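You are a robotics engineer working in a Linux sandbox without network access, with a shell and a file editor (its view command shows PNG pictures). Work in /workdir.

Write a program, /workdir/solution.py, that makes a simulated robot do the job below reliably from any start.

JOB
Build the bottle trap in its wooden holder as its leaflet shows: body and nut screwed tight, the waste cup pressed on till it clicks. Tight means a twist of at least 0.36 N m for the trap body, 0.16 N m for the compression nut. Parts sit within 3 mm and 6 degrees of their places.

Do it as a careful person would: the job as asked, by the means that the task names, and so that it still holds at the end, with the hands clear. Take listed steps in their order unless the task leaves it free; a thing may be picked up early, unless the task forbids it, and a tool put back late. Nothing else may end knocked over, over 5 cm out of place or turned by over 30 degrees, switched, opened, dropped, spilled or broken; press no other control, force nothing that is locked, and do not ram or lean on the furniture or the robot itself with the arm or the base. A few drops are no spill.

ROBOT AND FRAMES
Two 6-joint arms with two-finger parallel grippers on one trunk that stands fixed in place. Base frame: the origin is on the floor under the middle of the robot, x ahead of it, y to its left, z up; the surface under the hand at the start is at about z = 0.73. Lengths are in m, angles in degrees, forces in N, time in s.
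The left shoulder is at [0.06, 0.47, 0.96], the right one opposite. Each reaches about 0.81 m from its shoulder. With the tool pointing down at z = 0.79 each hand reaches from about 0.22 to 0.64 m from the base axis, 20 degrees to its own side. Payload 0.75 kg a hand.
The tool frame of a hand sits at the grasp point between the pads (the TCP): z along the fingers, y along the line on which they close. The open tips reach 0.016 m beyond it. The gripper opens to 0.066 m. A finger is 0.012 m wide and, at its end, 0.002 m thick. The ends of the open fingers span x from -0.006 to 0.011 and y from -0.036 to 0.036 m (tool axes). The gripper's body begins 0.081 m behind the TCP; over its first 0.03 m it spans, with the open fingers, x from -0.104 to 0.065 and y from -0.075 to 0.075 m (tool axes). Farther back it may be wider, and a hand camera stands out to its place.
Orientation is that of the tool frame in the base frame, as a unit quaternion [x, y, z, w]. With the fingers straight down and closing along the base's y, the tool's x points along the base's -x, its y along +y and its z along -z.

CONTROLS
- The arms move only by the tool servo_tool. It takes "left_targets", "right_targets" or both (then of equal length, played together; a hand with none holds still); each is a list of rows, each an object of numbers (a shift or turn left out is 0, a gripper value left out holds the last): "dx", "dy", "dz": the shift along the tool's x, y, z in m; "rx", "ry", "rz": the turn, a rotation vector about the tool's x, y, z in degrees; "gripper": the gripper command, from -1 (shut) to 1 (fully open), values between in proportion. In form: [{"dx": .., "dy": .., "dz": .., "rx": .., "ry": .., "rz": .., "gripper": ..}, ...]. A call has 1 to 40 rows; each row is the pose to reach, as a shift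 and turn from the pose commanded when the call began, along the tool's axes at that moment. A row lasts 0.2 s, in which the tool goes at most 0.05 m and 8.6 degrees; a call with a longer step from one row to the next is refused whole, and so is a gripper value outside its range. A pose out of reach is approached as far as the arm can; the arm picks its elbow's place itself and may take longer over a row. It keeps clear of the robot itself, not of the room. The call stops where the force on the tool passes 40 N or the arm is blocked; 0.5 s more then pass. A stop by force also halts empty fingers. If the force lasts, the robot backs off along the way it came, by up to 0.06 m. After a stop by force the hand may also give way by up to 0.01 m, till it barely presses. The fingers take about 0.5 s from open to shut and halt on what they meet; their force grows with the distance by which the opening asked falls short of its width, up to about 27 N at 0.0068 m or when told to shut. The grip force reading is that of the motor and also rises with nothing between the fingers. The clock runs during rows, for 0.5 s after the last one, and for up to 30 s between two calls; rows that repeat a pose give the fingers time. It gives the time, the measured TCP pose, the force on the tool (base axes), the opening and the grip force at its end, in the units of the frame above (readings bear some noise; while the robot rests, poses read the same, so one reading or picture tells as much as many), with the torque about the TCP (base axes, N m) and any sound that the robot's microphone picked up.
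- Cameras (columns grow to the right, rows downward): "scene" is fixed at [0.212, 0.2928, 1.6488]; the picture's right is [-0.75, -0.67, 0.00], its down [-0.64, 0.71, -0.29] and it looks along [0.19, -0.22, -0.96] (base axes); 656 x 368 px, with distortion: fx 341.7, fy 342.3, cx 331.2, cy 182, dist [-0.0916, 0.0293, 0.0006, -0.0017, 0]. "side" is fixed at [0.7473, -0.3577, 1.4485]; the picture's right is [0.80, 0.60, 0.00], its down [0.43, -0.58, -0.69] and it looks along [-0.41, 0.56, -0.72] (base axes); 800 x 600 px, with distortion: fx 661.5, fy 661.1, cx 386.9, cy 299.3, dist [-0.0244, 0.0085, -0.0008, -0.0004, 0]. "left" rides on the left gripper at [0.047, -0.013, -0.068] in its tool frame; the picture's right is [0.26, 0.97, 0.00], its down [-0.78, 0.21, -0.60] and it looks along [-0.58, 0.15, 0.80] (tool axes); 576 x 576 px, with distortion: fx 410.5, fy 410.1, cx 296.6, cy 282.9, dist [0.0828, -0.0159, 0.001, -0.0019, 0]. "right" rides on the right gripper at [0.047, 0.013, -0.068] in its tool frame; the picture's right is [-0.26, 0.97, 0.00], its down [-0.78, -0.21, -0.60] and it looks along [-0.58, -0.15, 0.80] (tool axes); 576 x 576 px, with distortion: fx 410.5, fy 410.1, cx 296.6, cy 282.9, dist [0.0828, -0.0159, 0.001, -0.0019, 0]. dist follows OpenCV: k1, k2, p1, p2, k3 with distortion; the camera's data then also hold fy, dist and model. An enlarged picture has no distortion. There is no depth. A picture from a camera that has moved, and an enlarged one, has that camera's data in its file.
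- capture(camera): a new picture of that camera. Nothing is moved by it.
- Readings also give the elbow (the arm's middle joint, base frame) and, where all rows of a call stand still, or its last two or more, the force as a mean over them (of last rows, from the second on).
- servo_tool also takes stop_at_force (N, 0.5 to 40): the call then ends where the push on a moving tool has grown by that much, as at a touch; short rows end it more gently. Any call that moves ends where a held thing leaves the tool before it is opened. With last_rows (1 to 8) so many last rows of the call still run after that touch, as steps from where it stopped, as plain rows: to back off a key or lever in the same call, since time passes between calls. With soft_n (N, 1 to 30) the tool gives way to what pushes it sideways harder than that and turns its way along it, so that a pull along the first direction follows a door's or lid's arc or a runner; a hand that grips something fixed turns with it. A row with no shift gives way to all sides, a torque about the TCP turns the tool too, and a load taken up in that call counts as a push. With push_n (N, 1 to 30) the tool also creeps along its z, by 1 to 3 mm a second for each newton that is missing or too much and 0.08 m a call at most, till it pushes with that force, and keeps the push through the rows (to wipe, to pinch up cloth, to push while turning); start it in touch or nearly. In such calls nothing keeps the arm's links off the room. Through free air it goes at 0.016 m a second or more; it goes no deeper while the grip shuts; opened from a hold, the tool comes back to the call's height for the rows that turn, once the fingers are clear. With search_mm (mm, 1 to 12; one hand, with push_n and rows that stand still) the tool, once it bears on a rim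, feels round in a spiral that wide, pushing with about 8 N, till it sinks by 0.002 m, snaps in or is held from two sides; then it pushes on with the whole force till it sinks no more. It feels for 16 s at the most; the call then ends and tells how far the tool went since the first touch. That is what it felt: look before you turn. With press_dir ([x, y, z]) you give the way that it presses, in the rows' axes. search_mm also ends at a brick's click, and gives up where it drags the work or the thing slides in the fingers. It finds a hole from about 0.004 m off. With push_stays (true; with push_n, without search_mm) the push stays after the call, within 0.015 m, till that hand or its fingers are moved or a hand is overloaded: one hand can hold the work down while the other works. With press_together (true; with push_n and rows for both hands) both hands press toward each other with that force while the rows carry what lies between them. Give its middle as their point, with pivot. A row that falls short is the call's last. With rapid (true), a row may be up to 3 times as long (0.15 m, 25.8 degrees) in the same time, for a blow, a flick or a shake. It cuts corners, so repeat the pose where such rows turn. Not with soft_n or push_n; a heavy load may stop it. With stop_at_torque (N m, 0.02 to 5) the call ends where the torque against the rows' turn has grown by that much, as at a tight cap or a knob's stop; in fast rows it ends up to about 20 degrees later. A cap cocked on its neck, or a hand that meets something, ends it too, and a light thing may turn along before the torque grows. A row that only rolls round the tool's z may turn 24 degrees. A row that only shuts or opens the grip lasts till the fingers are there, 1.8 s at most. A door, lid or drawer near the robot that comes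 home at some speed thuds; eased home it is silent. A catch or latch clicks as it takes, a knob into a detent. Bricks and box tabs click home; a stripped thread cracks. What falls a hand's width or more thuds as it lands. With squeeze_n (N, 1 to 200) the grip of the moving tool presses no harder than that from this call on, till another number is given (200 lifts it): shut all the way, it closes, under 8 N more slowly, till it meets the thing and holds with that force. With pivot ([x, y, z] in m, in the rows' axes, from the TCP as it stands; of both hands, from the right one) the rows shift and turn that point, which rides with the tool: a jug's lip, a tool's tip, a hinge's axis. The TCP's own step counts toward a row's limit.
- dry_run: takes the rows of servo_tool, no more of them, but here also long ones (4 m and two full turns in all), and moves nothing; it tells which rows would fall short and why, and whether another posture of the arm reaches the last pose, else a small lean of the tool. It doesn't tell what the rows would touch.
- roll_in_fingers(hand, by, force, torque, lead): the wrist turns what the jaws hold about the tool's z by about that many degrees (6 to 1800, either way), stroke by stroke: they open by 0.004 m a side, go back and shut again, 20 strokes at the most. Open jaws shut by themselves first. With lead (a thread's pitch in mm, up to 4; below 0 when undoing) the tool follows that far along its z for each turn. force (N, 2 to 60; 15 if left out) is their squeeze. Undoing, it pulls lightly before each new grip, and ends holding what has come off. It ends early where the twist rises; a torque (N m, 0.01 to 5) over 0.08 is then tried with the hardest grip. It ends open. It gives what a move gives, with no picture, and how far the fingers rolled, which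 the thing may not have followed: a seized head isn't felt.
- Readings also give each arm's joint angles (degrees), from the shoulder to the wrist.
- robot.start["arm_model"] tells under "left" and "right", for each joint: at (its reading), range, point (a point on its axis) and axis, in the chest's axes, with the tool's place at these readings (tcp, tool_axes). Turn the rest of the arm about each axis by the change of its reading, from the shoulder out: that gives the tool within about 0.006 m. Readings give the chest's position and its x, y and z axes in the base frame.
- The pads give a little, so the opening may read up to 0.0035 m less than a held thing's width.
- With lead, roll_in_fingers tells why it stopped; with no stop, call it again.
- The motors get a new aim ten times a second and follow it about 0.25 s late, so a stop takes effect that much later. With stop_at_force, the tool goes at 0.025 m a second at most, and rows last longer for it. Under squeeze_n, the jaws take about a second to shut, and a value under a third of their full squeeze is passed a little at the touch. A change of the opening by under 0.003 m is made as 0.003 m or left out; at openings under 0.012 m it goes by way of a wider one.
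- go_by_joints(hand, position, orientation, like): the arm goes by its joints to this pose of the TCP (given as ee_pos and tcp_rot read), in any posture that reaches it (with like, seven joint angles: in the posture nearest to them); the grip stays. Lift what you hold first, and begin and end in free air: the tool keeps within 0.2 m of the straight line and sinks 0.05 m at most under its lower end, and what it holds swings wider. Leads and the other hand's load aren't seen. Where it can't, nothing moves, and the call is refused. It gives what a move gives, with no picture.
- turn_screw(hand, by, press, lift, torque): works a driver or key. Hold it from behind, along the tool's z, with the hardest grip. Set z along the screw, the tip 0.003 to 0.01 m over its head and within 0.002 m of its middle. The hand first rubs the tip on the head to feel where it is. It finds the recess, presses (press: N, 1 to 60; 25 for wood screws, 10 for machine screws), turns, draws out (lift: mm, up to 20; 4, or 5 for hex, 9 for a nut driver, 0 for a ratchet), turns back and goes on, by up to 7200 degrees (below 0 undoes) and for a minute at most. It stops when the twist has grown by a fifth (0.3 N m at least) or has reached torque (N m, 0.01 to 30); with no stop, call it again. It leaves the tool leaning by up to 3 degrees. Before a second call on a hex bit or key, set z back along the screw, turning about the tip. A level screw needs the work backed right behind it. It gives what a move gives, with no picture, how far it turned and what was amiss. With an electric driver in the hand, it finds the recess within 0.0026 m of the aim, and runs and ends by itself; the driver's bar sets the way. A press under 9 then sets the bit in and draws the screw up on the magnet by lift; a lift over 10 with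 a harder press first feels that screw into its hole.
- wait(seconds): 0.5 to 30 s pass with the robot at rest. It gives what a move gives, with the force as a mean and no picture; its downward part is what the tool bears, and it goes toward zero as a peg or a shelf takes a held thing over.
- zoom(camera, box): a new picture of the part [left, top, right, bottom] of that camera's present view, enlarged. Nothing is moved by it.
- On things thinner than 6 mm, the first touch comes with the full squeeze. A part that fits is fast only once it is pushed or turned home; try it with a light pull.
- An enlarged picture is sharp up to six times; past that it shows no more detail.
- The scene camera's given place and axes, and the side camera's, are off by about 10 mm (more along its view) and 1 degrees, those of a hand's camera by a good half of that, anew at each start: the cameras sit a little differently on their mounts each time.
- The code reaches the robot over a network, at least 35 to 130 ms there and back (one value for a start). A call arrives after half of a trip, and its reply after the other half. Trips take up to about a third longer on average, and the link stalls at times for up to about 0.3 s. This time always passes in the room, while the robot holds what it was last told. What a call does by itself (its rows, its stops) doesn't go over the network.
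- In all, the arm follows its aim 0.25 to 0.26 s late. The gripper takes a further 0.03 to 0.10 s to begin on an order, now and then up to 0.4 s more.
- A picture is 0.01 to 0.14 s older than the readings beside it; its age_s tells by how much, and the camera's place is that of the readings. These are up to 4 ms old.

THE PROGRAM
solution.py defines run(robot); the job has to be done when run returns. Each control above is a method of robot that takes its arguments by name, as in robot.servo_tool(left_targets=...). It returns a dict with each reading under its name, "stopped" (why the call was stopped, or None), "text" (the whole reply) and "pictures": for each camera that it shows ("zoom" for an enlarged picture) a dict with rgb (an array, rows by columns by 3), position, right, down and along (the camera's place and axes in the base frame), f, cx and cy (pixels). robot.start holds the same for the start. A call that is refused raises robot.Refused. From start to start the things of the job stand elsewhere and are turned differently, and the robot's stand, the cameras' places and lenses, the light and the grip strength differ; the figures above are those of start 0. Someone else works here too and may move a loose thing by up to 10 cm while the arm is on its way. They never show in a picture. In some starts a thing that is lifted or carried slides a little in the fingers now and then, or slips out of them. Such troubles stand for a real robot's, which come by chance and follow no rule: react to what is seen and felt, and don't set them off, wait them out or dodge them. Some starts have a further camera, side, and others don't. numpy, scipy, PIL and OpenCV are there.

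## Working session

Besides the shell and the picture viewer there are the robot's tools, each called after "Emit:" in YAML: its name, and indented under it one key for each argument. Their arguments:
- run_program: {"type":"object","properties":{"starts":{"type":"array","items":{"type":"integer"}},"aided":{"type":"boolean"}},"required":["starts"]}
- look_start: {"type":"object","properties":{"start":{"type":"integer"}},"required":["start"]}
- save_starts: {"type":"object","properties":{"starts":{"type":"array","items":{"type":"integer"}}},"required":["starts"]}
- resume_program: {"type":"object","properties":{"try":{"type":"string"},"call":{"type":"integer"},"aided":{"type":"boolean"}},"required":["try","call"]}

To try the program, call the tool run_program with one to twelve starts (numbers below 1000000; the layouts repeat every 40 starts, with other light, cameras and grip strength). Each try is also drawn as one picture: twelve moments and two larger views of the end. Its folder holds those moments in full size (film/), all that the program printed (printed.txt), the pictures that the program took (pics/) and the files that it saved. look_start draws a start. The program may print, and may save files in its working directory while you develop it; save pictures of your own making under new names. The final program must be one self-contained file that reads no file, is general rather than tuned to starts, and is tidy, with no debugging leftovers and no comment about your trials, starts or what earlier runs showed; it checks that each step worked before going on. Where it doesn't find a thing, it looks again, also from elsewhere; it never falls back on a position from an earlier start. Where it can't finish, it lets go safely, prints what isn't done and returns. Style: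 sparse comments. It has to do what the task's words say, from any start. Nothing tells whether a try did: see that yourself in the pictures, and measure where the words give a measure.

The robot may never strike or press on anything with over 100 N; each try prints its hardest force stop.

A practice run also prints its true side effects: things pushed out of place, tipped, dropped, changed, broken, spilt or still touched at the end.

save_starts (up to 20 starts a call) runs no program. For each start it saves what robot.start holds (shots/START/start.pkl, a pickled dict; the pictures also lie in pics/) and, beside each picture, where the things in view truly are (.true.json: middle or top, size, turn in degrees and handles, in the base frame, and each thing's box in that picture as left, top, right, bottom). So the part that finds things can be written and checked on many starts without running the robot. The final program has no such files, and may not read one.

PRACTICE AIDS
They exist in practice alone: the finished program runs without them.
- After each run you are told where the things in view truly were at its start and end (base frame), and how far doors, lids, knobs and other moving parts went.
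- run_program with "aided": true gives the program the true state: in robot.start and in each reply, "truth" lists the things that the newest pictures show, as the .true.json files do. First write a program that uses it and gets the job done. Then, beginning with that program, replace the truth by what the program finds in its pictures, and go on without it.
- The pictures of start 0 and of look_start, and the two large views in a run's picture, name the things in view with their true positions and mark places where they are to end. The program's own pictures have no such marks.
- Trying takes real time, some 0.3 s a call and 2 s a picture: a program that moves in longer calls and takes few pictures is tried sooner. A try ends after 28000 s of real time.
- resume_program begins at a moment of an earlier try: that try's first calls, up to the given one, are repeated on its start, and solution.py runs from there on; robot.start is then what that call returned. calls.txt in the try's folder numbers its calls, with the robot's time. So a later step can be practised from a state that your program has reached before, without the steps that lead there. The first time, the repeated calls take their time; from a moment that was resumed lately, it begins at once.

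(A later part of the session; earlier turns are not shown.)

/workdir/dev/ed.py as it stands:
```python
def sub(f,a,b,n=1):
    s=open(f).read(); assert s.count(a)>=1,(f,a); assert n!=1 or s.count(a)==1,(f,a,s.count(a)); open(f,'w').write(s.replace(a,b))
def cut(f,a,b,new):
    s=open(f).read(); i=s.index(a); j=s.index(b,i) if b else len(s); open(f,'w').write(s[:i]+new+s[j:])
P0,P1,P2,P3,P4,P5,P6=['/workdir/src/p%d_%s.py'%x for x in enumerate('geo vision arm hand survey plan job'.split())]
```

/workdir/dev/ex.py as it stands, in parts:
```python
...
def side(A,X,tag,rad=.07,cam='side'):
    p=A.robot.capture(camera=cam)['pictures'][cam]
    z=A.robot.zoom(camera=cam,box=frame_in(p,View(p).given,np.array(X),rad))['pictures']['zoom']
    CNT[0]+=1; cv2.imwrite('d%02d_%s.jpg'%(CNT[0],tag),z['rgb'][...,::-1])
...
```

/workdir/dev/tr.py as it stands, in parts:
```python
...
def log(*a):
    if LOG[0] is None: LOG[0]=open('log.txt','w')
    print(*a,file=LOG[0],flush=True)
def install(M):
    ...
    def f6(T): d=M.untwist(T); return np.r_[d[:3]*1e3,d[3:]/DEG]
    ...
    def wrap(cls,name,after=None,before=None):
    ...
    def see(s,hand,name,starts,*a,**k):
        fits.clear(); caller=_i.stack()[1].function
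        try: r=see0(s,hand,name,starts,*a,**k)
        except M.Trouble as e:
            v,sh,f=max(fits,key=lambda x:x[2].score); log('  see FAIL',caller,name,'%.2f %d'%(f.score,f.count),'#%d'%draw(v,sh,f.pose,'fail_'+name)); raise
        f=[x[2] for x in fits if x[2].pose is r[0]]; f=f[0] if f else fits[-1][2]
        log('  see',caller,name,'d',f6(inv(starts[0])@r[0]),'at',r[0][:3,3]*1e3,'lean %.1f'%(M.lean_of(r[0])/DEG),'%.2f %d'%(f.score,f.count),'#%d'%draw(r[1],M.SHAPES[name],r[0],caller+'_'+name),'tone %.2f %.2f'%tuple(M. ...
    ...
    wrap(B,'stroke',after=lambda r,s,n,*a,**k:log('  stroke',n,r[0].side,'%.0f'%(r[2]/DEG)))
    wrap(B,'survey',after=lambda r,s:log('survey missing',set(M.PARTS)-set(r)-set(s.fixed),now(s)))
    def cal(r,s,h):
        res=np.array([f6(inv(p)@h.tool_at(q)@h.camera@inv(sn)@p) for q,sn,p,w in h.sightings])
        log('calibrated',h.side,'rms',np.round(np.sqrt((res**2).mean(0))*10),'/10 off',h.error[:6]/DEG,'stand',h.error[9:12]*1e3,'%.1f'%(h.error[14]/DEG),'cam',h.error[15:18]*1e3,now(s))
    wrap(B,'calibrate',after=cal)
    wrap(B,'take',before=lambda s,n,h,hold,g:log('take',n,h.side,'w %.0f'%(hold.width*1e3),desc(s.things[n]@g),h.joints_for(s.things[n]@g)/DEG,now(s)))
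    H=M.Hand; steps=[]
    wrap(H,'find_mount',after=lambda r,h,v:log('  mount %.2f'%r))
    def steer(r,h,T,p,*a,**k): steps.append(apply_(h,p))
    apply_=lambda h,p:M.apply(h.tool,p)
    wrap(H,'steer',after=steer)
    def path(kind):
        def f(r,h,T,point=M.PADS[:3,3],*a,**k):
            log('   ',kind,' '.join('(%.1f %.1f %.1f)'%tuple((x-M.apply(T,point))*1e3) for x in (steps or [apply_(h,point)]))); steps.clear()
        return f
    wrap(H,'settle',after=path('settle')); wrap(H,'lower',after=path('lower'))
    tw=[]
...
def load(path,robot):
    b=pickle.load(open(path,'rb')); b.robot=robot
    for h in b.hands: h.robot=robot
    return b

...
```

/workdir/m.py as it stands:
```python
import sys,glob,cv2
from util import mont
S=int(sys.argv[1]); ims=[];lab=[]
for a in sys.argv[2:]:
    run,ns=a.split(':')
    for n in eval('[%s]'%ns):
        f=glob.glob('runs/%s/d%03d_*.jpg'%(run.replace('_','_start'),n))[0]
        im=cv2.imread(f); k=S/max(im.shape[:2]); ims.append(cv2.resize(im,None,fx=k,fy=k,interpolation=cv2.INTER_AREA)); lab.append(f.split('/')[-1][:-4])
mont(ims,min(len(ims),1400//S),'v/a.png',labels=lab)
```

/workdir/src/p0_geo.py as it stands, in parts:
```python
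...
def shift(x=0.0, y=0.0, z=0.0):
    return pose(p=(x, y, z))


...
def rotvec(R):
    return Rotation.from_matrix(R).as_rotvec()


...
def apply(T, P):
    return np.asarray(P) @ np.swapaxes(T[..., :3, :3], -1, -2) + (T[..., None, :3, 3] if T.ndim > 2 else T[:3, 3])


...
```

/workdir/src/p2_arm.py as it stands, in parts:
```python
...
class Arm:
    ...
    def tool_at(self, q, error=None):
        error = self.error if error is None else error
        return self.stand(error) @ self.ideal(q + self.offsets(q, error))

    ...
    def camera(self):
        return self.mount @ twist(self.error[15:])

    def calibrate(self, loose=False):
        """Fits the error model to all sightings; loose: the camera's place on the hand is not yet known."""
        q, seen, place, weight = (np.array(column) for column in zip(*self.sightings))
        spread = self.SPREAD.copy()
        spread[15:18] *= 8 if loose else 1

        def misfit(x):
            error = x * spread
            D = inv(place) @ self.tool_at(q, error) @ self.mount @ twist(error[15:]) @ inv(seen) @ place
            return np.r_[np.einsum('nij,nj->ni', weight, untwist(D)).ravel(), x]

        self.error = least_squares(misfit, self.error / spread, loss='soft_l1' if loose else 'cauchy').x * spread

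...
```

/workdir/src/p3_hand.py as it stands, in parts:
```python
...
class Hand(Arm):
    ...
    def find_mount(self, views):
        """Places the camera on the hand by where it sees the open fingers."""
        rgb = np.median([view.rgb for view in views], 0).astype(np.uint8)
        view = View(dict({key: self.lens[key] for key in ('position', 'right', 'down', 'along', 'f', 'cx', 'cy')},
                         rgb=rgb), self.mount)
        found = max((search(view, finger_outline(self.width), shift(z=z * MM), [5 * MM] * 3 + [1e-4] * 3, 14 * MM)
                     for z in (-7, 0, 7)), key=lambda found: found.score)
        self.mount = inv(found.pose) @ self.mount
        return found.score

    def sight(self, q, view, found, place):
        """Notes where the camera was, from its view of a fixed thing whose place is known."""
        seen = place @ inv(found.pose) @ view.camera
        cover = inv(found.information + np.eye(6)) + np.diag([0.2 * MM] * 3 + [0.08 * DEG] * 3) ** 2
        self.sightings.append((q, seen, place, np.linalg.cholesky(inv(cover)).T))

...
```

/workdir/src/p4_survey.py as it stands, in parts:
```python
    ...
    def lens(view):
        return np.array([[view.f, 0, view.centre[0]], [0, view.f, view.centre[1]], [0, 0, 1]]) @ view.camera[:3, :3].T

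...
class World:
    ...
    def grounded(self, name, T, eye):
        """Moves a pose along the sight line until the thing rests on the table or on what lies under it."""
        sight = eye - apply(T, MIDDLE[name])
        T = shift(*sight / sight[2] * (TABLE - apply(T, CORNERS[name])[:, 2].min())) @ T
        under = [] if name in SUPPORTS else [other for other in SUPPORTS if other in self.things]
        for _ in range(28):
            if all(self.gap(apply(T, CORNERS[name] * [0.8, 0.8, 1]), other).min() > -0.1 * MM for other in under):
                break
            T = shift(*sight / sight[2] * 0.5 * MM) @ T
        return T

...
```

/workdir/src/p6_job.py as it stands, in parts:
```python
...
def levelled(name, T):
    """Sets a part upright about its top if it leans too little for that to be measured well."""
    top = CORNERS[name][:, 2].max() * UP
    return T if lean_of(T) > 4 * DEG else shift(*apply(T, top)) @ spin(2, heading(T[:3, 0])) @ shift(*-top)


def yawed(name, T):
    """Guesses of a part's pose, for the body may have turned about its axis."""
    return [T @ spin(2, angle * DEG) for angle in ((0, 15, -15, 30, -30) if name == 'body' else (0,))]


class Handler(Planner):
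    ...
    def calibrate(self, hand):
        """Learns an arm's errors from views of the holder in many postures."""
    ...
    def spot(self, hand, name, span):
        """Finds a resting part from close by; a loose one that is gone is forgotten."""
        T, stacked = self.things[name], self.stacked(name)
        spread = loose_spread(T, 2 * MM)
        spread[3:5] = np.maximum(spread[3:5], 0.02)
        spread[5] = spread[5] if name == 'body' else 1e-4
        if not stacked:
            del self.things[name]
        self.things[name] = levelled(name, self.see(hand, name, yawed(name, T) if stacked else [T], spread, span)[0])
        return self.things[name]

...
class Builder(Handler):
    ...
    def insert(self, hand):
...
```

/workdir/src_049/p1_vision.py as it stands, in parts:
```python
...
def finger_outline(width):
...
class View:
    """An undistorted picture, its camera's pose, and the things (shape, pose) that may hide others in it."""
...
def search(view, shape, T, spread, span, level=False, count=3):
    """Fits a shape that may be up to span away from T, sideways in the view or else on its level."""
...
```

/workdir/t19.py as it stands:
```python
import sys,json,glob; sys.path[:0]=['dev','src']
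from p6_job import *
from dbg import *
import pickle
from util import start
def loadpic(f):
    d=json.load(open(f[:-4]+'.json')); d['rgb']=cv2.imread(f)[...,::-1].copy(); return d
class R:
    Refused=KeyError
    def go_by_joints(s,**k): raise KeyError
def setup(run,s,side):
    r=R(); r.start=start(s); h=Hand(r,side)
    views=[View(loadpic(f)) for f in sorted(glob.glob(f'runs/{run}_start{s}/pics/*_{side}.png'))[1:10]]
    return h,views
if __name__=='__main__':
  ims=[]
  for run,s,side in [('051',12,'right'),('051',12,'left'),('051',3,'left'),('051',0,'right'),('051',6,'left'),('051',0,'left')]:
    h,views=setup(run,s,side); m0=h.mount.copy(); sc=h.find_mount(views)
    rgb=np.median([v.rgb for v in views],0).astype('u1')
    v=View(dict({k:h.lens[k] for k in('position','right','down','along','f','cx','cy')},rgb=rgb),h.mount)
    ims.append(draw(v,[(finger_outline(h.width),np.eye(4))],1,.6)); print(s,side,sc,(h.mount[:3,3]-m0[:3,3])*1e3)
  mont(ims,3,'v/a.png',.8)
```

View /workdir/v/a.png

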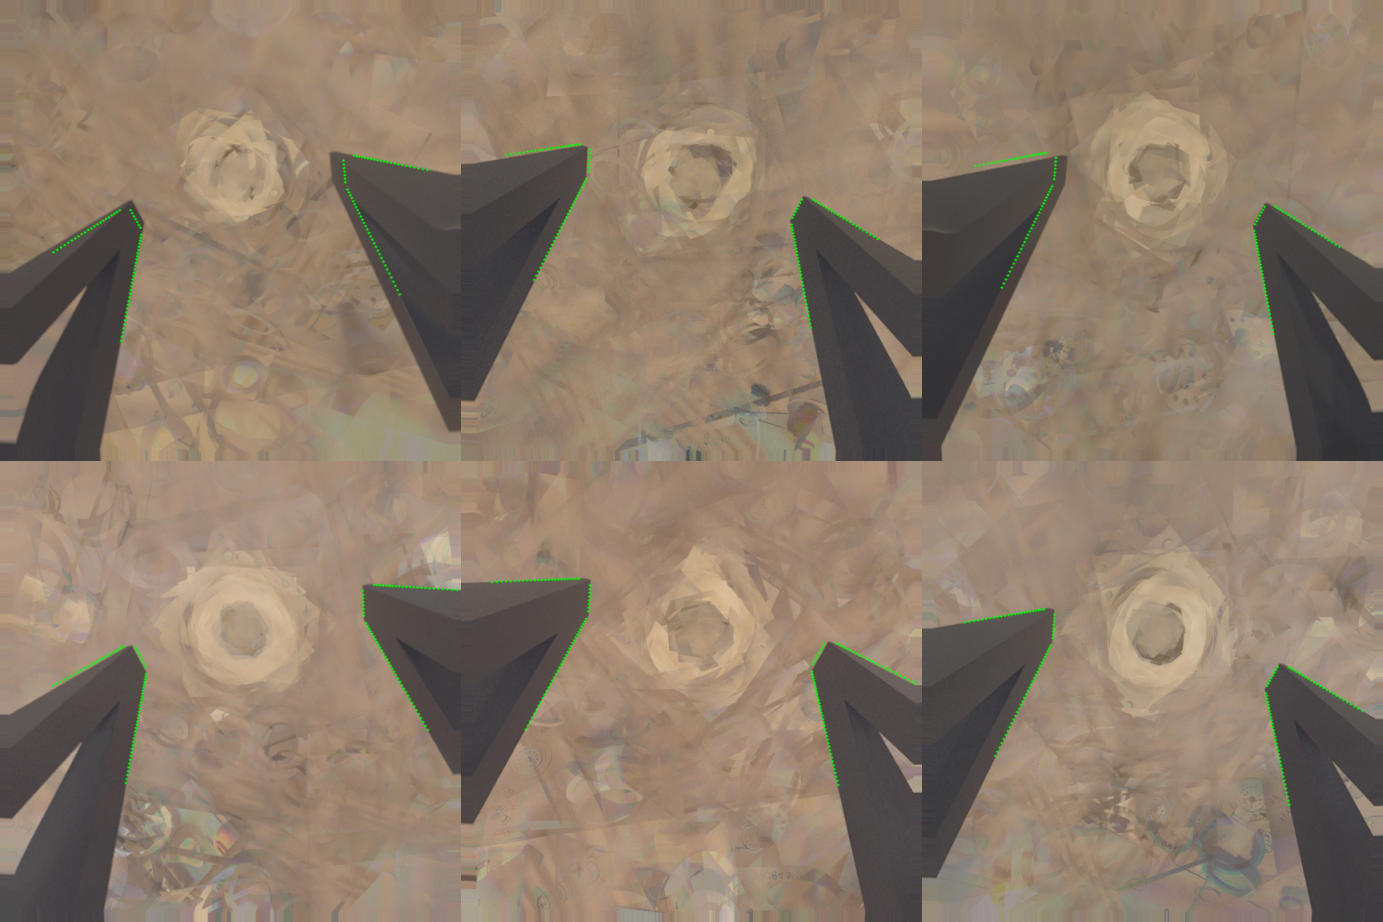

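```bash
cd /workdir && python - <<'E'
import sys; sys.path.insert(0,'dev')
from ed import *
cut(P3,"        view = View(dict({key","    def sight(",'''        view = View(dict({key: self.lens[key] for key in ('position', 'right', 'down', 'along', 'f', 'cx', 'cy')},
                         rgb=rgb), self.camera)
        spread = [5 * MM] * 3 + [0.5 * DEG] * 3
        found = max((search(view, finger_outline(self.width), shift(z=z * MM), spread, 10 * MM)
                     for z in range(-12, 13, 3)), key=lambda found: found.score)
        self.mount = inv(found.pose) @ self.camera
        self.error[15:] = 0
        return found.score

''')
sub(P4,'''        for _ in range(28):
            if all(self.gap(apply(T, CORNERS[name] * [0.8, 0.8, 1]), other).min() > -0.1 * MM for other in under):
''','''        for _ in range(28):
            foot = apply(shift(z=0.3 * MM) @ T, CORNERS[name] * [0.8, 0.8, 1])
            if all(self.gap(foot, other).min() > 0 for other in under):
''')
E
cat > t20.py <<'E'
from t19 import *
import tr
ims=[]
for run,s in [('051',12),('051',3),('051',0),('051',6),('051',7),('051',8)]:
    b=tr.load(f'runs/{run}_start{s}/cal.pkl',None)
    for h in b.hands:
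        h0,views=setup(run,s,h.side); old=h.camera.copy(); h.mount=h0.mount; h.width=h0.width; h.error[15:]=0
        h.calibrate(loose=True); loose=h.camera.copy(); sc=h.find_mount(views); fing=h.camera.copy(); h.calibrate()
        res=np.array([f6(inv(p)@h.tool_at(q)@h.camera@inv(sn)@p) for q,sn,p,w in h.sightings])
        print(s,h.side[0],'%.2f'%sc,'nom',(h.camera[:3,3]-h0.mount[:3,3])*1e3,rotvec(h.camera[:3,:3]@h0.mount[:3,:3].T)/DEG,'loose',(loose[:3,3]-h.camera[:3,3])*1e3,'fing',f6(inv(h.camera)@fing),'rms %.2f'%np.sqrt((res[:,:3]**2).sum(1).mean()))
E
python t20.py
```

```text
12 l 0.99 nom [ 4.8 -0.7 -2.5] [-0.6 -0.1  0.5] loose [ 0.1 -0.2  0.3] fing [ 0.1  0.3 -0.1  0.1  0.2 -0. ] rms 0.94
12 r 0.98 nom [ 8.4  4.9 -9.5] [0.3 0.1 0.2] loose [ 0.3 -0.5 -0.7] fing [ 0.1 -0.   0.5  0.1 -0.1 -0. ] rms 0.59
3 l 0.99 nom [ 8.5 -3.9 -9.2] [0.1 0.6 0.1] loose [0.1 0.1 0.1] fing [-0.1  0.1 -0.1  0.1  0.1  0. ] rms 0.32
3 r 0.96 nom [-5.8  5.1  4.1] [-0.1  0.1  0.7] loose [ 0.3 -0.4 -0.1] fing [-0.   0.1  0.1  0.1 -0.  -0.1] rms 0.38
0 l 0.99 nom [ 2.9 -3.5  2.3] [-0.4 -0.4 -0.3] loose [ 0.1  0.2 -0.2] fing [0.  0.  0.4 0.1 0.1 0.1] rms 0.27
0 r 0.99 nom [-0.4 -2.7  0. ] [-0.  -0.7  0.8] loose [ 0.2 -0.5 -0.6] fing [ 0.1 -0.1  1.   0.1 -0.1 -0.2] rms 0.50
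6 l 0.97 nom [-4.7 -1.   2.4] [ 0.4 -0.4 -0.2] loose [ 0.2  0.1 -0.6] fing [ 0.1  0.1  0.2  0.1  0.1 -0. ] rms 0.33
6 r 0.99 nom [ 9.4  0.1 -3.2] [-0.3 -0.5 -0.1] loose [-0.1  0.3 -0.1] fing [ 0.   0.1  0.4  0.1 -0.1 -0.2] rms 0.36
7 l 0.98 nom [ 2.1  1.5 -1.3] [-0.1  0.2 -0.4] loose [ 0.2  0.3 -0.1] fing [-0.   0.2  0.   0.1  0.1  0.1] rms 0.41
7 r 0.98 nom [1.3 6.1 0.3] [0.1 0.  0.3] loose [ 0.2 -0.3 -0.2] fing [ 0.1  0.3  0.2  0.1 -0.1 -0. ] rms 0.47
8 l 0.98 nom [0.  1.1 8.1] [ 0.3  0.6 -0.4] loose [ 0.2  0.4 -0.4] fing [-0.1 -0.1  0.2  0.1  0.1  0.1] rms 0.33
8 r 0.98 nom [ 0.1 -2.6  3.4] [-0.5  0.3 -0.1] loose [ 0.1  0.2 -0.2] fing [ 0.1  0.1  0.1  0.1 -0.1 -0.2] rms 0.62
```

```bash
cd /workdir && python - <<'E'
import sys; sys.path.insert(0,'dev')
from ed import *
sub(P3,'''        self.mount = inv(found.pose) @ self.camera
        self.error[15:] = 0
        return found.score
''','''        self.mount = inv(found.pose) @ self.camera if found.score > 0.8 else self.camera
        self.error[15:] = 0
''')
sub(P2,"spread[15:18] *= 8 if loose else 1","spread[15:18] *= 12 if loose else 1")
sub('dev/tr.py',"    wrap(H,'find_mount',after=lambda r,h,v:log('  mount %.2f'%r))\n","")
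sub(P6,'''        if not stacked:
            del self.things[name]
        self.things[name] = levelled(name, self.see(hand, name, yawed(name, T) if stacked else [T], spread, span)[0])
''','''        starts = yawed(name, T) if stacked else [shift(z=z * span) @ T for z in (0, 0.6, -0.6)]
        if not stacked:
            del self.things[name]
        self.things[name] = levelled(name, self.see(hand, name, starts, spread, span)[0])
''')
E
cat > L.sh <<'E'
#!/bin/bash
# short view of a run's log
for d in runs/$1*; do echo "== $d"; grep -v "^    \|^  see [sci]\|^   load\|^checkpoint\|^survey missing set()\|^  stroke\|^insert\|^calibrated" $d/log.txt | cut -c1-${2:-150}; done
E
```

```text
(no output)
```

Emit:
run_program:
  starts: [12]

```text
start 12: the program ran to its end; ended at 1662 s after 1051 calls; force stops 0; side effects: none; picture: runs/052_start12/film.png
truly, at the start (base frame, m): trap bowl middle [0.578, 0.06, 0.76], turned 135.0 degrees; bowl seal middle [0.258, 0.005, 0.746], turned -85.0 degrees; inlet tube middle [0.387, 0.014, 0.79], turned 54.0 degrees; tube seal middle [0.265, -0.075, 0.747], turned -85.0 degrees; basket strainer middle [0.311, 0.22, 0.744], turned 167.0 degrees; trap body middle [0.593, 0.217, 0.756], turned -99.0 degrees; compression nut middle [0.607, -0.125, 0.742], turned 150.0 degrees; waste cup middle [0.454, 0.191, 0.749], turned -55.0 degrees; seal rest middle [0.261, -0.03, 0.737], turned 5.0 degrees; tube stand middle [0.525, -0.085, 0.747], turned -90.0 degrees; soap tank middle [0.31, 0.36, 0.753], turned -90.0 degrees; drip dish middle [0.395, 0.36, 0.738], turned -90.0 degrees; bristle head middle [0.49, 0.36, 0.749], turned -90.0 degrees
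truly, at the end (base frame, m): trap bowl middle [0.435, 0.04, 0.768], turned 90.0 degrees; bowl seal middle [0.436, 0.039, 0.784], turned 1.0 degrees; inlet tube middle [0.435, 0.04, 0.853], turned -12.0 degrees; tube seal middle [0.436, 0.04, 0.872], turned -42.0 degrees; basket strainer middle [0.311, 0.22, 0.744], turned 167.0 degrees; trap body middle [0.425, 0.046, 0.826], turned 148.0 degrees; compression nut middle [0.552, -0.199, 0.742], turned 107.0 degrees; waste cup middle [0.454, 0.191, 0.749], turned -55.0 degrees; plate divider middle [0.375, -0.53, 0.778], turned -90.0 degrees; green tea towel middle [0.401, 0.709, 0.754], its own corners [[0.395, 0.727, 0.733], [0.488, 0.599, 0.745], [0.32, 0.635, 0.733], [0.36, 0.843, 0.733]], 23% lying open; plate divider middle [0.415, -0.53, 0.778], turned -90.0 degrees; plate divider middle [0.455, -0.53, 0.778], turned -90.0 degrees; plate divider middle [0.495, -0.53, 0.778], turned -90.0 degrees; divider block middle [0.455, -0.53, 0.741], turned -90.0 degrees; soap tank middle [0.31, 0.36, 0.753], turned -90.0 degrees; plate divider middle [0.535, -0.53, 0.778], turned -90.0 degrees
Trouble: the tube seal is not home
Trouble: the tube seal is not home
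Trouble: the tube seal is not home
Trouble: the tube seal is not home
Trouble: the tube seal is not home
Trouble: the nut is not where it was
Trouble: the nut is not where it was
Trouble: the nut is not where it was
Trouble: the nut is not where it was
Trouble: the nut is not where it was
Trouble: the nut is not where it was
Trouble: the nut is not where it was
Trouble: the nut does not go in
Not fitted: nut, cup, strainer
```

```bash
cd /workdir && awk '/checkpoint tube call/{p=1} p' runs/052_start12/log.txt | grep -v "^survey missing set()\|^   load" | cut -c1-200 | head -90
```

```text
checkpoint tube call 431
take tube seal left w 4 lean 10 [ 67.3  56.8  56.3   1.7  57.8 -22.2] t=749 c=438
  see spot tube seal d [0.1 0.6 0.1 0.3 0.2 0. ] at [283.4 -92.9 744.2] lean 0.2 0.90 451 #34 tone -0.32 -0.88
  see spot tube seal d [ 0.1  0.   0.1 -0.   0.1  0. ] at [283.5 -92.9 744.3] lean 0.1 0.86 361 #35 tone -0.29 -0.87
    settle (0.2 -0.7 0.5)
    lower (-0.5 0.1 0.1) (-0.8 0.5 -1.6)
    settle (-0.8 0.5 -0.8)
    grip 0.0 -> 3.7 33N
  see check_load tube seal d [-0.1  0.2  0.8  0.   2.5 -0. ] at [283.2 -93.9 790.2] lean 2.6 0.85 253 #36 tone -0.35 -0.88
insert tube seal t=772 c=453
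  see check_load tube seal d [ 0.   0.  -0.2  0.1 -0.3  0. ] at [453.9  22.9 927.8] lean 0.3 0.75 254 #37 tone -0.46 -0.92
    settle (0.4 -0.0 -0.9)
    lower (-0.1 0.8 -1.1)
  see check_load tube seal d [ 0.  -0.  -0.1  0.1 -0.1  0. ] at [453.6  22.9 906.5] lean 0.3 0.81 254 #38 tone -0.32 -0.97
  see check_load tube seal d [ 0.   0.   0.1 -0.  -0.3  0. ] at [453.   22.3 921.6] lean 0.2 0.78 254 #39 tone -0.40 -0.94
    settle (-0.4 0.4 0.7)
    lower (-0.2 0.6 4.1) (-0.0 0.8 0.1) (0.6 -0.1 -1.7)
  see check_load tube seal d [-0.  -0.1 -0.2 -0.1 -0.1 -0. ] at [454.9  21.5 905.8] lean 0.3 0.82 254 #40 tone -0.29 -0.99
    grip 17.7 -> 17.7 0N
  see inspect tube seal d [ -0.3  -0.5 -39.7  -1.4  -1.8   0. ] at [455.4  20.9 866. ] lean 2.6 0.64 184 #41 tone -0.39 -0.35
  see inspect tube d [ 1.5  0.2  0.5  0.6 -0.3  0. ] at [455.1  20.5 802.4] lean 0.7 0.61 289 #42 tone -0.35 -0.34
  inspect tube seal [63.6  1.3  0. ] t=799 c=477
    settle (0.7 -0.1 -2.3) (-0.5 -1.4 -2.4) (-0.5 -1.2 -2.6) (0.3 0.4 -2.8) (0.2 0.6 -3.1) (0.1 0.8 -3.3)
    lower (-2.2 -0.2 1.5) (0.7 1.3 -1.5)
    lower (0.9 0.7 22.9) (0.9 0.5 22.6) (1.6 -0.1 21.7) (1.0 0.3 20.9) (0.9 0.5 20.7) (1.7 -0.8 20.5) (1.3 -0.3 20.3)
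    grip 42.3 -> 42.2 0N
  see inspect tube seal d [-0.5 -1.9 -3.8 -0.8  4.2 -0. ] at [456.3  19.2 862.3] lean 4.3 0.63 57 #43 tone -0.45 -0.35
  see inspect tube d [ 0.7  0.8 -1.  -0.1 -0.1  0. ] at [454.9  20.2 801.4] lean 0.2 0.57 349 #44 tone -0.30 -0.36
  inspect tube seal [60.8  1.8  4.3] t=828 c=501
   !! fit_part: the tube seal is not home
checkpoint trouble501 call 501
let go [None, None]
    grip 66.0 -> 66.0 0N
  see inspect tube seal d [ 0.4  1.5 -2.5  3.6 -1.2  0. ] at [455.3  20.3 859.8] lean 4.2 0.63 83 #45 tone -0.22 -0.32
  see inspect tube d [ 0.7 -0.2 -1.1 -0.2 -0.2 -0. ] at [455.1  19.8 800.3] lean 0.3 0.64 361 #46 tone -0.39 -0.33
  inspect tube seal [59.5  0.2  4.2] t=837 c=508
    settle (-1.1 0.7 -2.9) (-0.3 1.3 -3.6) (-1.1 -0.4 -3.7) (1.4 -0.0 2.4) (-0.0 1.7 -0.1) (2.0 -0.5 -0.6)
    lower (-0.9 -0.4 3.4) (-0.5 0.1 -0.5)
    lower (1.6 -0.1 23.1) (1.4 0.0 22.8) (1.1 -0.8 22.5) (1.3 -1.0 22.1)
    grip 42.3 -> 42.2 0N
  see inspect tube seal d [-0.3 -0.6 -0.1 -9.3  0.8 -0.1] at [455.5  19.7 859.6] lean 7.6 0.82 32 #47 tone -0.42 -0.34
  see inspect tube d [-0.1 -0.6  0.5 -0.1 -0.2 -0. ] at [454.7  20.1 800.8] lean 0.2 0.60 355 #48 tone -0.47 -0.37
  inspect tube seal [58.8  0.7  7.6] t=864 c=529
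   !! fit_part: the tube seal is not home
checkpoint trouble529 call 529
let go [None, None]
    grip 66.0 -> 66.0 0N
  see FAIL inspect tube seal 0.90 20 #49
  see inspect tube seal d [ 4.6  0.6  1.2  5.4 -8.6 -0.1] at [457.9  23.8 860.4] lean 4.8 0.79 61 #50 tone -0.21 -0.26
  see inspect tube d [-1.1  0.7 -0.3 -0.4 -0.1  0. ] at [455.1  21.9 800.5] lean 0.4 0.54 376 #51 tone -0.33 -0.97
  inspect tube seal [59.9  2.5  4.8] t=886 c=540
    settle (-0.7 1.0 -1.3) (-0.8 0.6 -2.4) (-0.0 0.1 -2.5) (-0.0 0.0 -2.7) (0.0 -0.1 -2.8) (0.0 -0.3 -2.7)
    lower (-0.6 -0.1 2.5) (0.3 -0.3 -0.0)
    lower (1.1 0.5 21.3) (2.7 0.0 20.3) (0.8 -0.0 19.8) (1.0 0.1 19.7) (1.2 -0.2 19.3)
    grip 42.0 -> 42.2 0N
  see FAIL inspect tube seal 0.85 14 #52
  see FAIL inspect tube seal 0.95 20 #53
  see inspect tube seal d [-3.9 -0.   0.5  2.   3.9 -0. ] at [455.5  20.7 860.6] lean 1.2 0.68 54 #54 tone -0.22 -0.30
  see inspect tube d [ 2.5 -0.8  1.6  0.3 -1.  -0. ] at [455.8  19.6 802.1] lean 1.0 0.65 376 #55 tone -0.12 -0.32
  inspect tube seal [58.4  1.1  0. ] t=951 c=571
   !! fit_part: the tube seal is not home
checkpoint trouble571 call 571
let go [None, None]
    grip 66.0 -> 66.0 0N
  see FAIL inspect tube seal 0.95 7 #56
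  see inspect tube seal d [ 1.5  0.  -0.1 -0.1  0.2 -0. ] at [456.4  21.8 860.5] lean 0.3 0.59 77 #57 tone -0.39 -0.27
  see inspect tube d [-0.4  0.7 -1.6 -0.4 -0.  -0. ] at [455.1  21.7 800.5] lean 0.4 0.53 370 #58 tone -0.27 -0.85
  inspect tube seal [59.9  0.7  0. ] t=973 c=582
    settle (0.3 -0.4 -1.3)
    lower (0.4 1.0 6.1) (0.6 -0.5 6.0) (0.0 0.4 2.6) (-0.9 0.8 -1.1)
    lower (0.1 -0.1 20.3) (1.7 -0.3 19.4) (1.4 -0.2 19.0) (2.1 -0.0 18.6) (1.8 -0.2 18.3)
    grip 42.0 -> 42.2 0N
  see inspect tube seal d [-1.8  0.1  0.7 -3.4  1.4 -0.1] at [455.2  20.5 861.2] lean 3.6 0.62 63 #59 tone -0.42 -0.36
  see FAIL inspect tube 0.48 301 #60
  inspect tube seal [60.6  1.5  0. ] t=1008 c=602
   !! fit_part: the tube seal is not home
checkpoint trouble602 call 602
let go [None, None]
    grip 66.0 -> 66.0 0N
  see FAIL inspect tube seal 0.81 24 #61
  see FAIL inspect tube seal 0.93 17 #62
  see inspect tube seal d [-0.1 -1.1  2.2 -5.2  0.2  0.1] at [455.8  20.1 863.4] lean 5.2 0.63 57 #63 tone -0.55 -0.30
  see inspect tube d [ 2.4 -1.2  1.4  0.2 -1.  -0. ] at [455.6  19.4 801.9] lean 1.1 0.67 343 #64 tone -0.07 -0.35
  inspect tube seal [61.5  1.3  5.2] t=1044 c=617
    settle (-0.0 0.6 -1.0)
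    lower (-0.0 1.0 4.9) (-1.3 -0.8 1.1) (-0.2 0.5 -1.6)
    lower (-0.9 -0.6 19.7) (2.0 0.2 18.7) (1.2 -1.0 18.5) (1.5 -0.8 18.3) (1.2 -0.7 18.2)
    grip 42.0 -> 41.8 0N
  see inspect tube seal d [-0.4 -0.7 -3.1 -0.3 -1.8 -0. ] at [456.3  19.1 860.4] lean 5.7 0.68 42 #65 tone -0.41 -0.36
  see inspect tube d [ 2.3 -0.3  1.  -0.1 -0.5  0. ] at [455.1  18.8 803. ] lean 0.5 0.63 355 #66 tone -0.42 -0.34
```

```bash
cd /workdir && python m.py 460 052_12:40,41,42,43,50,51; awk '/checkpoint tube seal call/{p=1} p' runs/052_start12/log.txt | grep -v "^survey missing set()\|^   load\|^checkpoint\|^let go\|!!" | cut -c1-200 | head -50
```

```text
take nut right w 53 lean 30 [-38.3  60.1  55.5  27.3  42.7 -55.4] t=1084 c=649
  see spot nut d [-0.   1.6  1.7 -0.3  0.   0. ] at [ 626.4 -144.2  732. ] lean 0.4 0.66 467 #69 tone 0.11 -0.24
  see spot nut d [-0.1 -0.2 -0.1 -0.   0.5 -0. ] at [ 626.5 -144.3  731.8] lean 0.5 0.54 559 #70 tone 0.23 -0.23
    settle (-0.2 -0.1 0.1)
    lower (-0.1 0.7 0.3) (-0.7 0.1 -2.2)
    settle (-0.7 0.1 -1.4)
    grip 0.0 -> 52.7 33N
  see check_load nut d [ 0.3 -0.2  0.4 -0.2  0.4 -0. ] at [ 627.8 -143.5  779.9] lean 0.4 0.54 525 #71 tone 0.23 -0.23
insert nut t=1107 c=664
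  see FAIL check_load nut 0.47 527 #72
    grip 0.0 -> 52.7 33N
  see check_load nut d [ 0.  -0.1 -0.2 -0.4 -0.  -0. ] at [453.8  19.1 929.2] lean 0.6 0.57 525 #73 tone 0.58 -0.23
set down nut t=1119 c=672
    lower (-0.5 1.0 3.7) (0.0 -0.2 2.2) (1.5 0.2 2.0) (2.0 0.7 2.1) (1.9 0.8 2.0)
    grip 66.0 -> 65.7 0N
take nut right w 53 lean 30 [-18.7  54.7  67.1 -34.5  58.3  99.4] t=1142 c=689
  see spot nut d [ 0.9  0.   1.9  0.4  1.  -0. ] at [ 571.5 -218.4  732. ] lean 0.8 0.67 453 #74 tone 0.48 -0.22
  see spot nut d [-0.1 -0.  -0.2  0.   0.9  0. ] at [ 571.6 -218.2  731.8] lean 0.9 0.56 558 #75 tone 0.42 -0.22
    settle (-1.1 -0.4 -0.8)
    lower (1.9 0.2 2.5) (1.2 -0.1 0.4) (1.1 0.0 0.3) (0.6 0.1 -0.7)
    settle (0.6 0.1 0.1)
    grip 0.0 -> 52.1 33N
  see FAIL check_load nut 0.50 524 #76
    grip 0.0 -> 52.1 33N
  see FAIL check_load nut 0.50 524 #77
set down nut t=1173 c=711
    lower (0.2 0.1 1.4) (1.4 0.5 1.7) (2.4 0.5 1.6) (1.2 0.8 1.4)
    grip 66.0 -> 66.0 0N
take nut right w 53 lean 30 [-18.7  54.5  67.6 -34.7  58.   99.3] t=1192 c=727
  see spot nut d [ 1.  -0.1  1.8 -0.2  1.   0. ] at [ 570.4 -218.2  731.9] lean 0.8 0.65 453 #78 tone 0.48 -0.22
  see spot nut d [-0.2 -0.2 -0.1 -0.2  0.9 -0. ] at [ 570.5 -218.2  731.7] lean 0.9 0.58 557 #79 tone 0.39 -0.23
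    settle (0.5 -0.7 -1.2)
    lower (0.0 0.6 -0.7)
    settle (0.0 0.6 0.1)
    grip 0.0 -> 52.1 33N
  see check_load nut d [-0.5 -0.6  0.5 -0.3  0.9 -0. ] at [ 571.4 -217.3  778.7] lean 0.8 0.53 525 #80 tone 0.36 -0.22
insert nut t=1214 c=741
  see FAIL check_load nut 0.49 524 #81
    grip 0.0 -> 52.1 33N
  see check_load nut d [-0.1 -0.1 -0.1 -0.5 -0.1 -0. ] at [456.   20.2 928.2] lean 1.0 0.57 524 #82 tone 0.47 -0.23
set down nut t=1225 c=749
    lower (1.0 -0.8 2.1) (1.3 -0.2 1.8) (2.5 0.3 1.4) (1.9 0.7 1.6)
    grip 66.0 -> 66.0 0N
take nut right w 53 lean 30 [-18.6  54.7  67.1 -34.7  58.4  99.7] t=1248 c=765
  see spot nut d [ 0.8  0.   1.6 -0.4  1.2 -0. ] at [ 571.6 -218.7  731.8] lean 0.9 0.66 450 #83 tone 0.59 -0.22
  see spot nut d [-0.3 -0.2  0.1 -0.5  0.9 -0. ] at [ 571.7 -218.6  731.9] lean 1.0 0.55 559 #84 tone 0.38 -0.22
    settle (-0.3 -0.1 -0.4)
    lower (0.0 -0.0 -1.4)
    settle (0.0 -0.0 -0.6)
    grip 0.0 -> 52.7 33N
```

View /workdir/v/a.png

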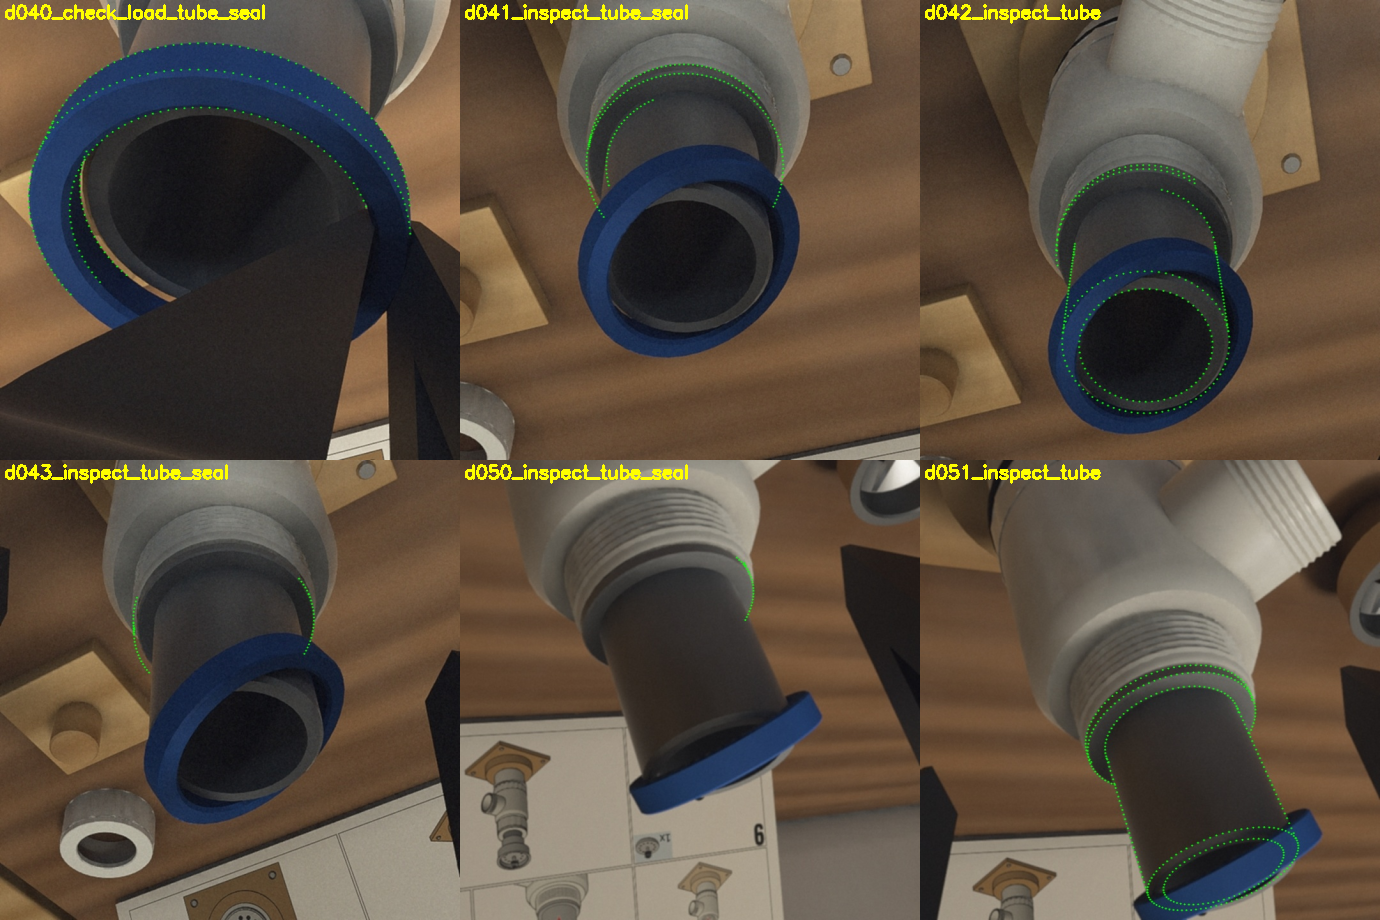

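```bash
cd /workdir && python m.py 690 052_12:72,75; grep -h "inspect tube seal \[" runs/04*/log.txt | head -20; grep -h "see .* nut" runs/049*/log.txt | awk '{print $2,$(NF-2)}' | tr '\n' ' '; tail -32 runs/052_start12/log.txt | grep -A12 "^insert" | cut -c1-220 | head -14
```

```text
  inspect tube seal [68.3  0.6  1. ] t=789 c=526
  inspect tube seal [68.3  0.7  0.8] t=793 c=530
  inspect tube seal [68.2  0.7  0.8] t=796 c=534
  inspect tube seal [68.4  0.6  0.7] t=1008 c=638
  inspect tube seal [69.3  0.5  0.8] t=1012 c=642
  inspect tube seal [69.6  1.1  0.6] t=1017 c=646
  inspect tube seal [66.7  0.8  0.9] t=793 c=510
  inspect tube seal [67.   0.7  1.4] t=798 c=514
  inspect tube seal [67.3  0.7  1.5] t=801 c=518
spot 0.70 spot 0.55 check_load 0.54 check_load 0.53 check_load 0.54 check_load 0.53 spot 0.69 spot 0.63 check_load 0.59 check_load 0.58 inspect 0.73 spot 0.66 spot 0.64 inspect 0.71 spot 0.67 spot 0.64 inspect 0.70 spot 0.74 spot 0.57 check_load 0.54 check_load 0.54 inspect 0.75 spot 0.64 spot 0.64 inspect 0.63 spot 0.62 spot 0.58 inspect 0.67 insert nut t=1500 c=937
  see check_load nut d [-0.1 -0.1 -0.1 -0.2 -0.1 -0. ] at [452.9  20.3 907.3] lean 0.6 0.57 523 #106 tone 0.53 -0.23
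   load w 52.1 [10.4  0.4 26.2] yaw -8.3
    settle (0.6 4.1 10.5) (1.0 2.0 8.5) (0.8 1.0 7.3) (-1.2 1.3 5.9) (-0.3 0.7 6.0) (1.3 1.1 6.1)
    lower (1.0 1.3 16.1) (1.1 2.3 15.7) (-0.4 0.3 10.5) (-0.3 0.2 10.2) (0.0 0.4 10.1) (0.3 0.7 10.4) (0.4 0.8 10.4) (0.4 1.3 10.2) (1.4 1.7 10.3) (0.4 1.9 10.3) (1.3 1.7 10.0) (1.9 1.9 10.4)
  see check_load nut d [ 2.   4.3  1.8 17.6 -8.4 -0.3] at [459.5  22.4 900.8] lean 19.0 0.59 522 #107 tone 0.54 -0.24
   load w 51.5 [ 5.4  0.  27.1] yaw -10.2
    settle (-2.9 -6.7 2.1) (-3.4 -6.1 1.9) (-3.5 -6.0 1.9) (-3.6 -5.9 2.0) (-3.5 -5.8 1.9) (-3.7 -5.9 2.0)
    lower (-3.7 -5.8 11.8) (-2.8 -4.0 11.6) (-2.8 -4.1 11.5) (-3.2 -3.7 11.5) (-3.6 -2.3 11.0) (-2.7 -2.9 11.6) (-2.6 -3.0 11.5) (-2.6 -2.4 11.2) (-2.3 -2.4 11.3)
  see check_load nut d [ 0.   0.   0.   0.2  0.3 -0. ] at [451.7  11.7 896.9] lean 0.1 0.60 523 #108 tone 0.12 -0.24
   load w 51.5 [ 5.4  0.  27.1] yaw -8.0
    settle (-2.3 -7.0 3.3) (-2.0 -6.0 3.2) (-2.8 -5.9 3.3) (-3.3 -5.4 2.9) (-3.4 -5.4 2.9) (-3.4 -5.0 2.6)
    lower (-3.2 -4.8 12.6) (-4.1 -4.3 12.7) (-3.7 -4.8 12.7) (-4.0 -4.0 12.6) (-3.6 -2.6 12.1) (-3.6 -3.3 12.4) (-4.1 -2.7 12.1) (-4.2 -3.5 12.2) (-3.1 -4.0 12.2)
```

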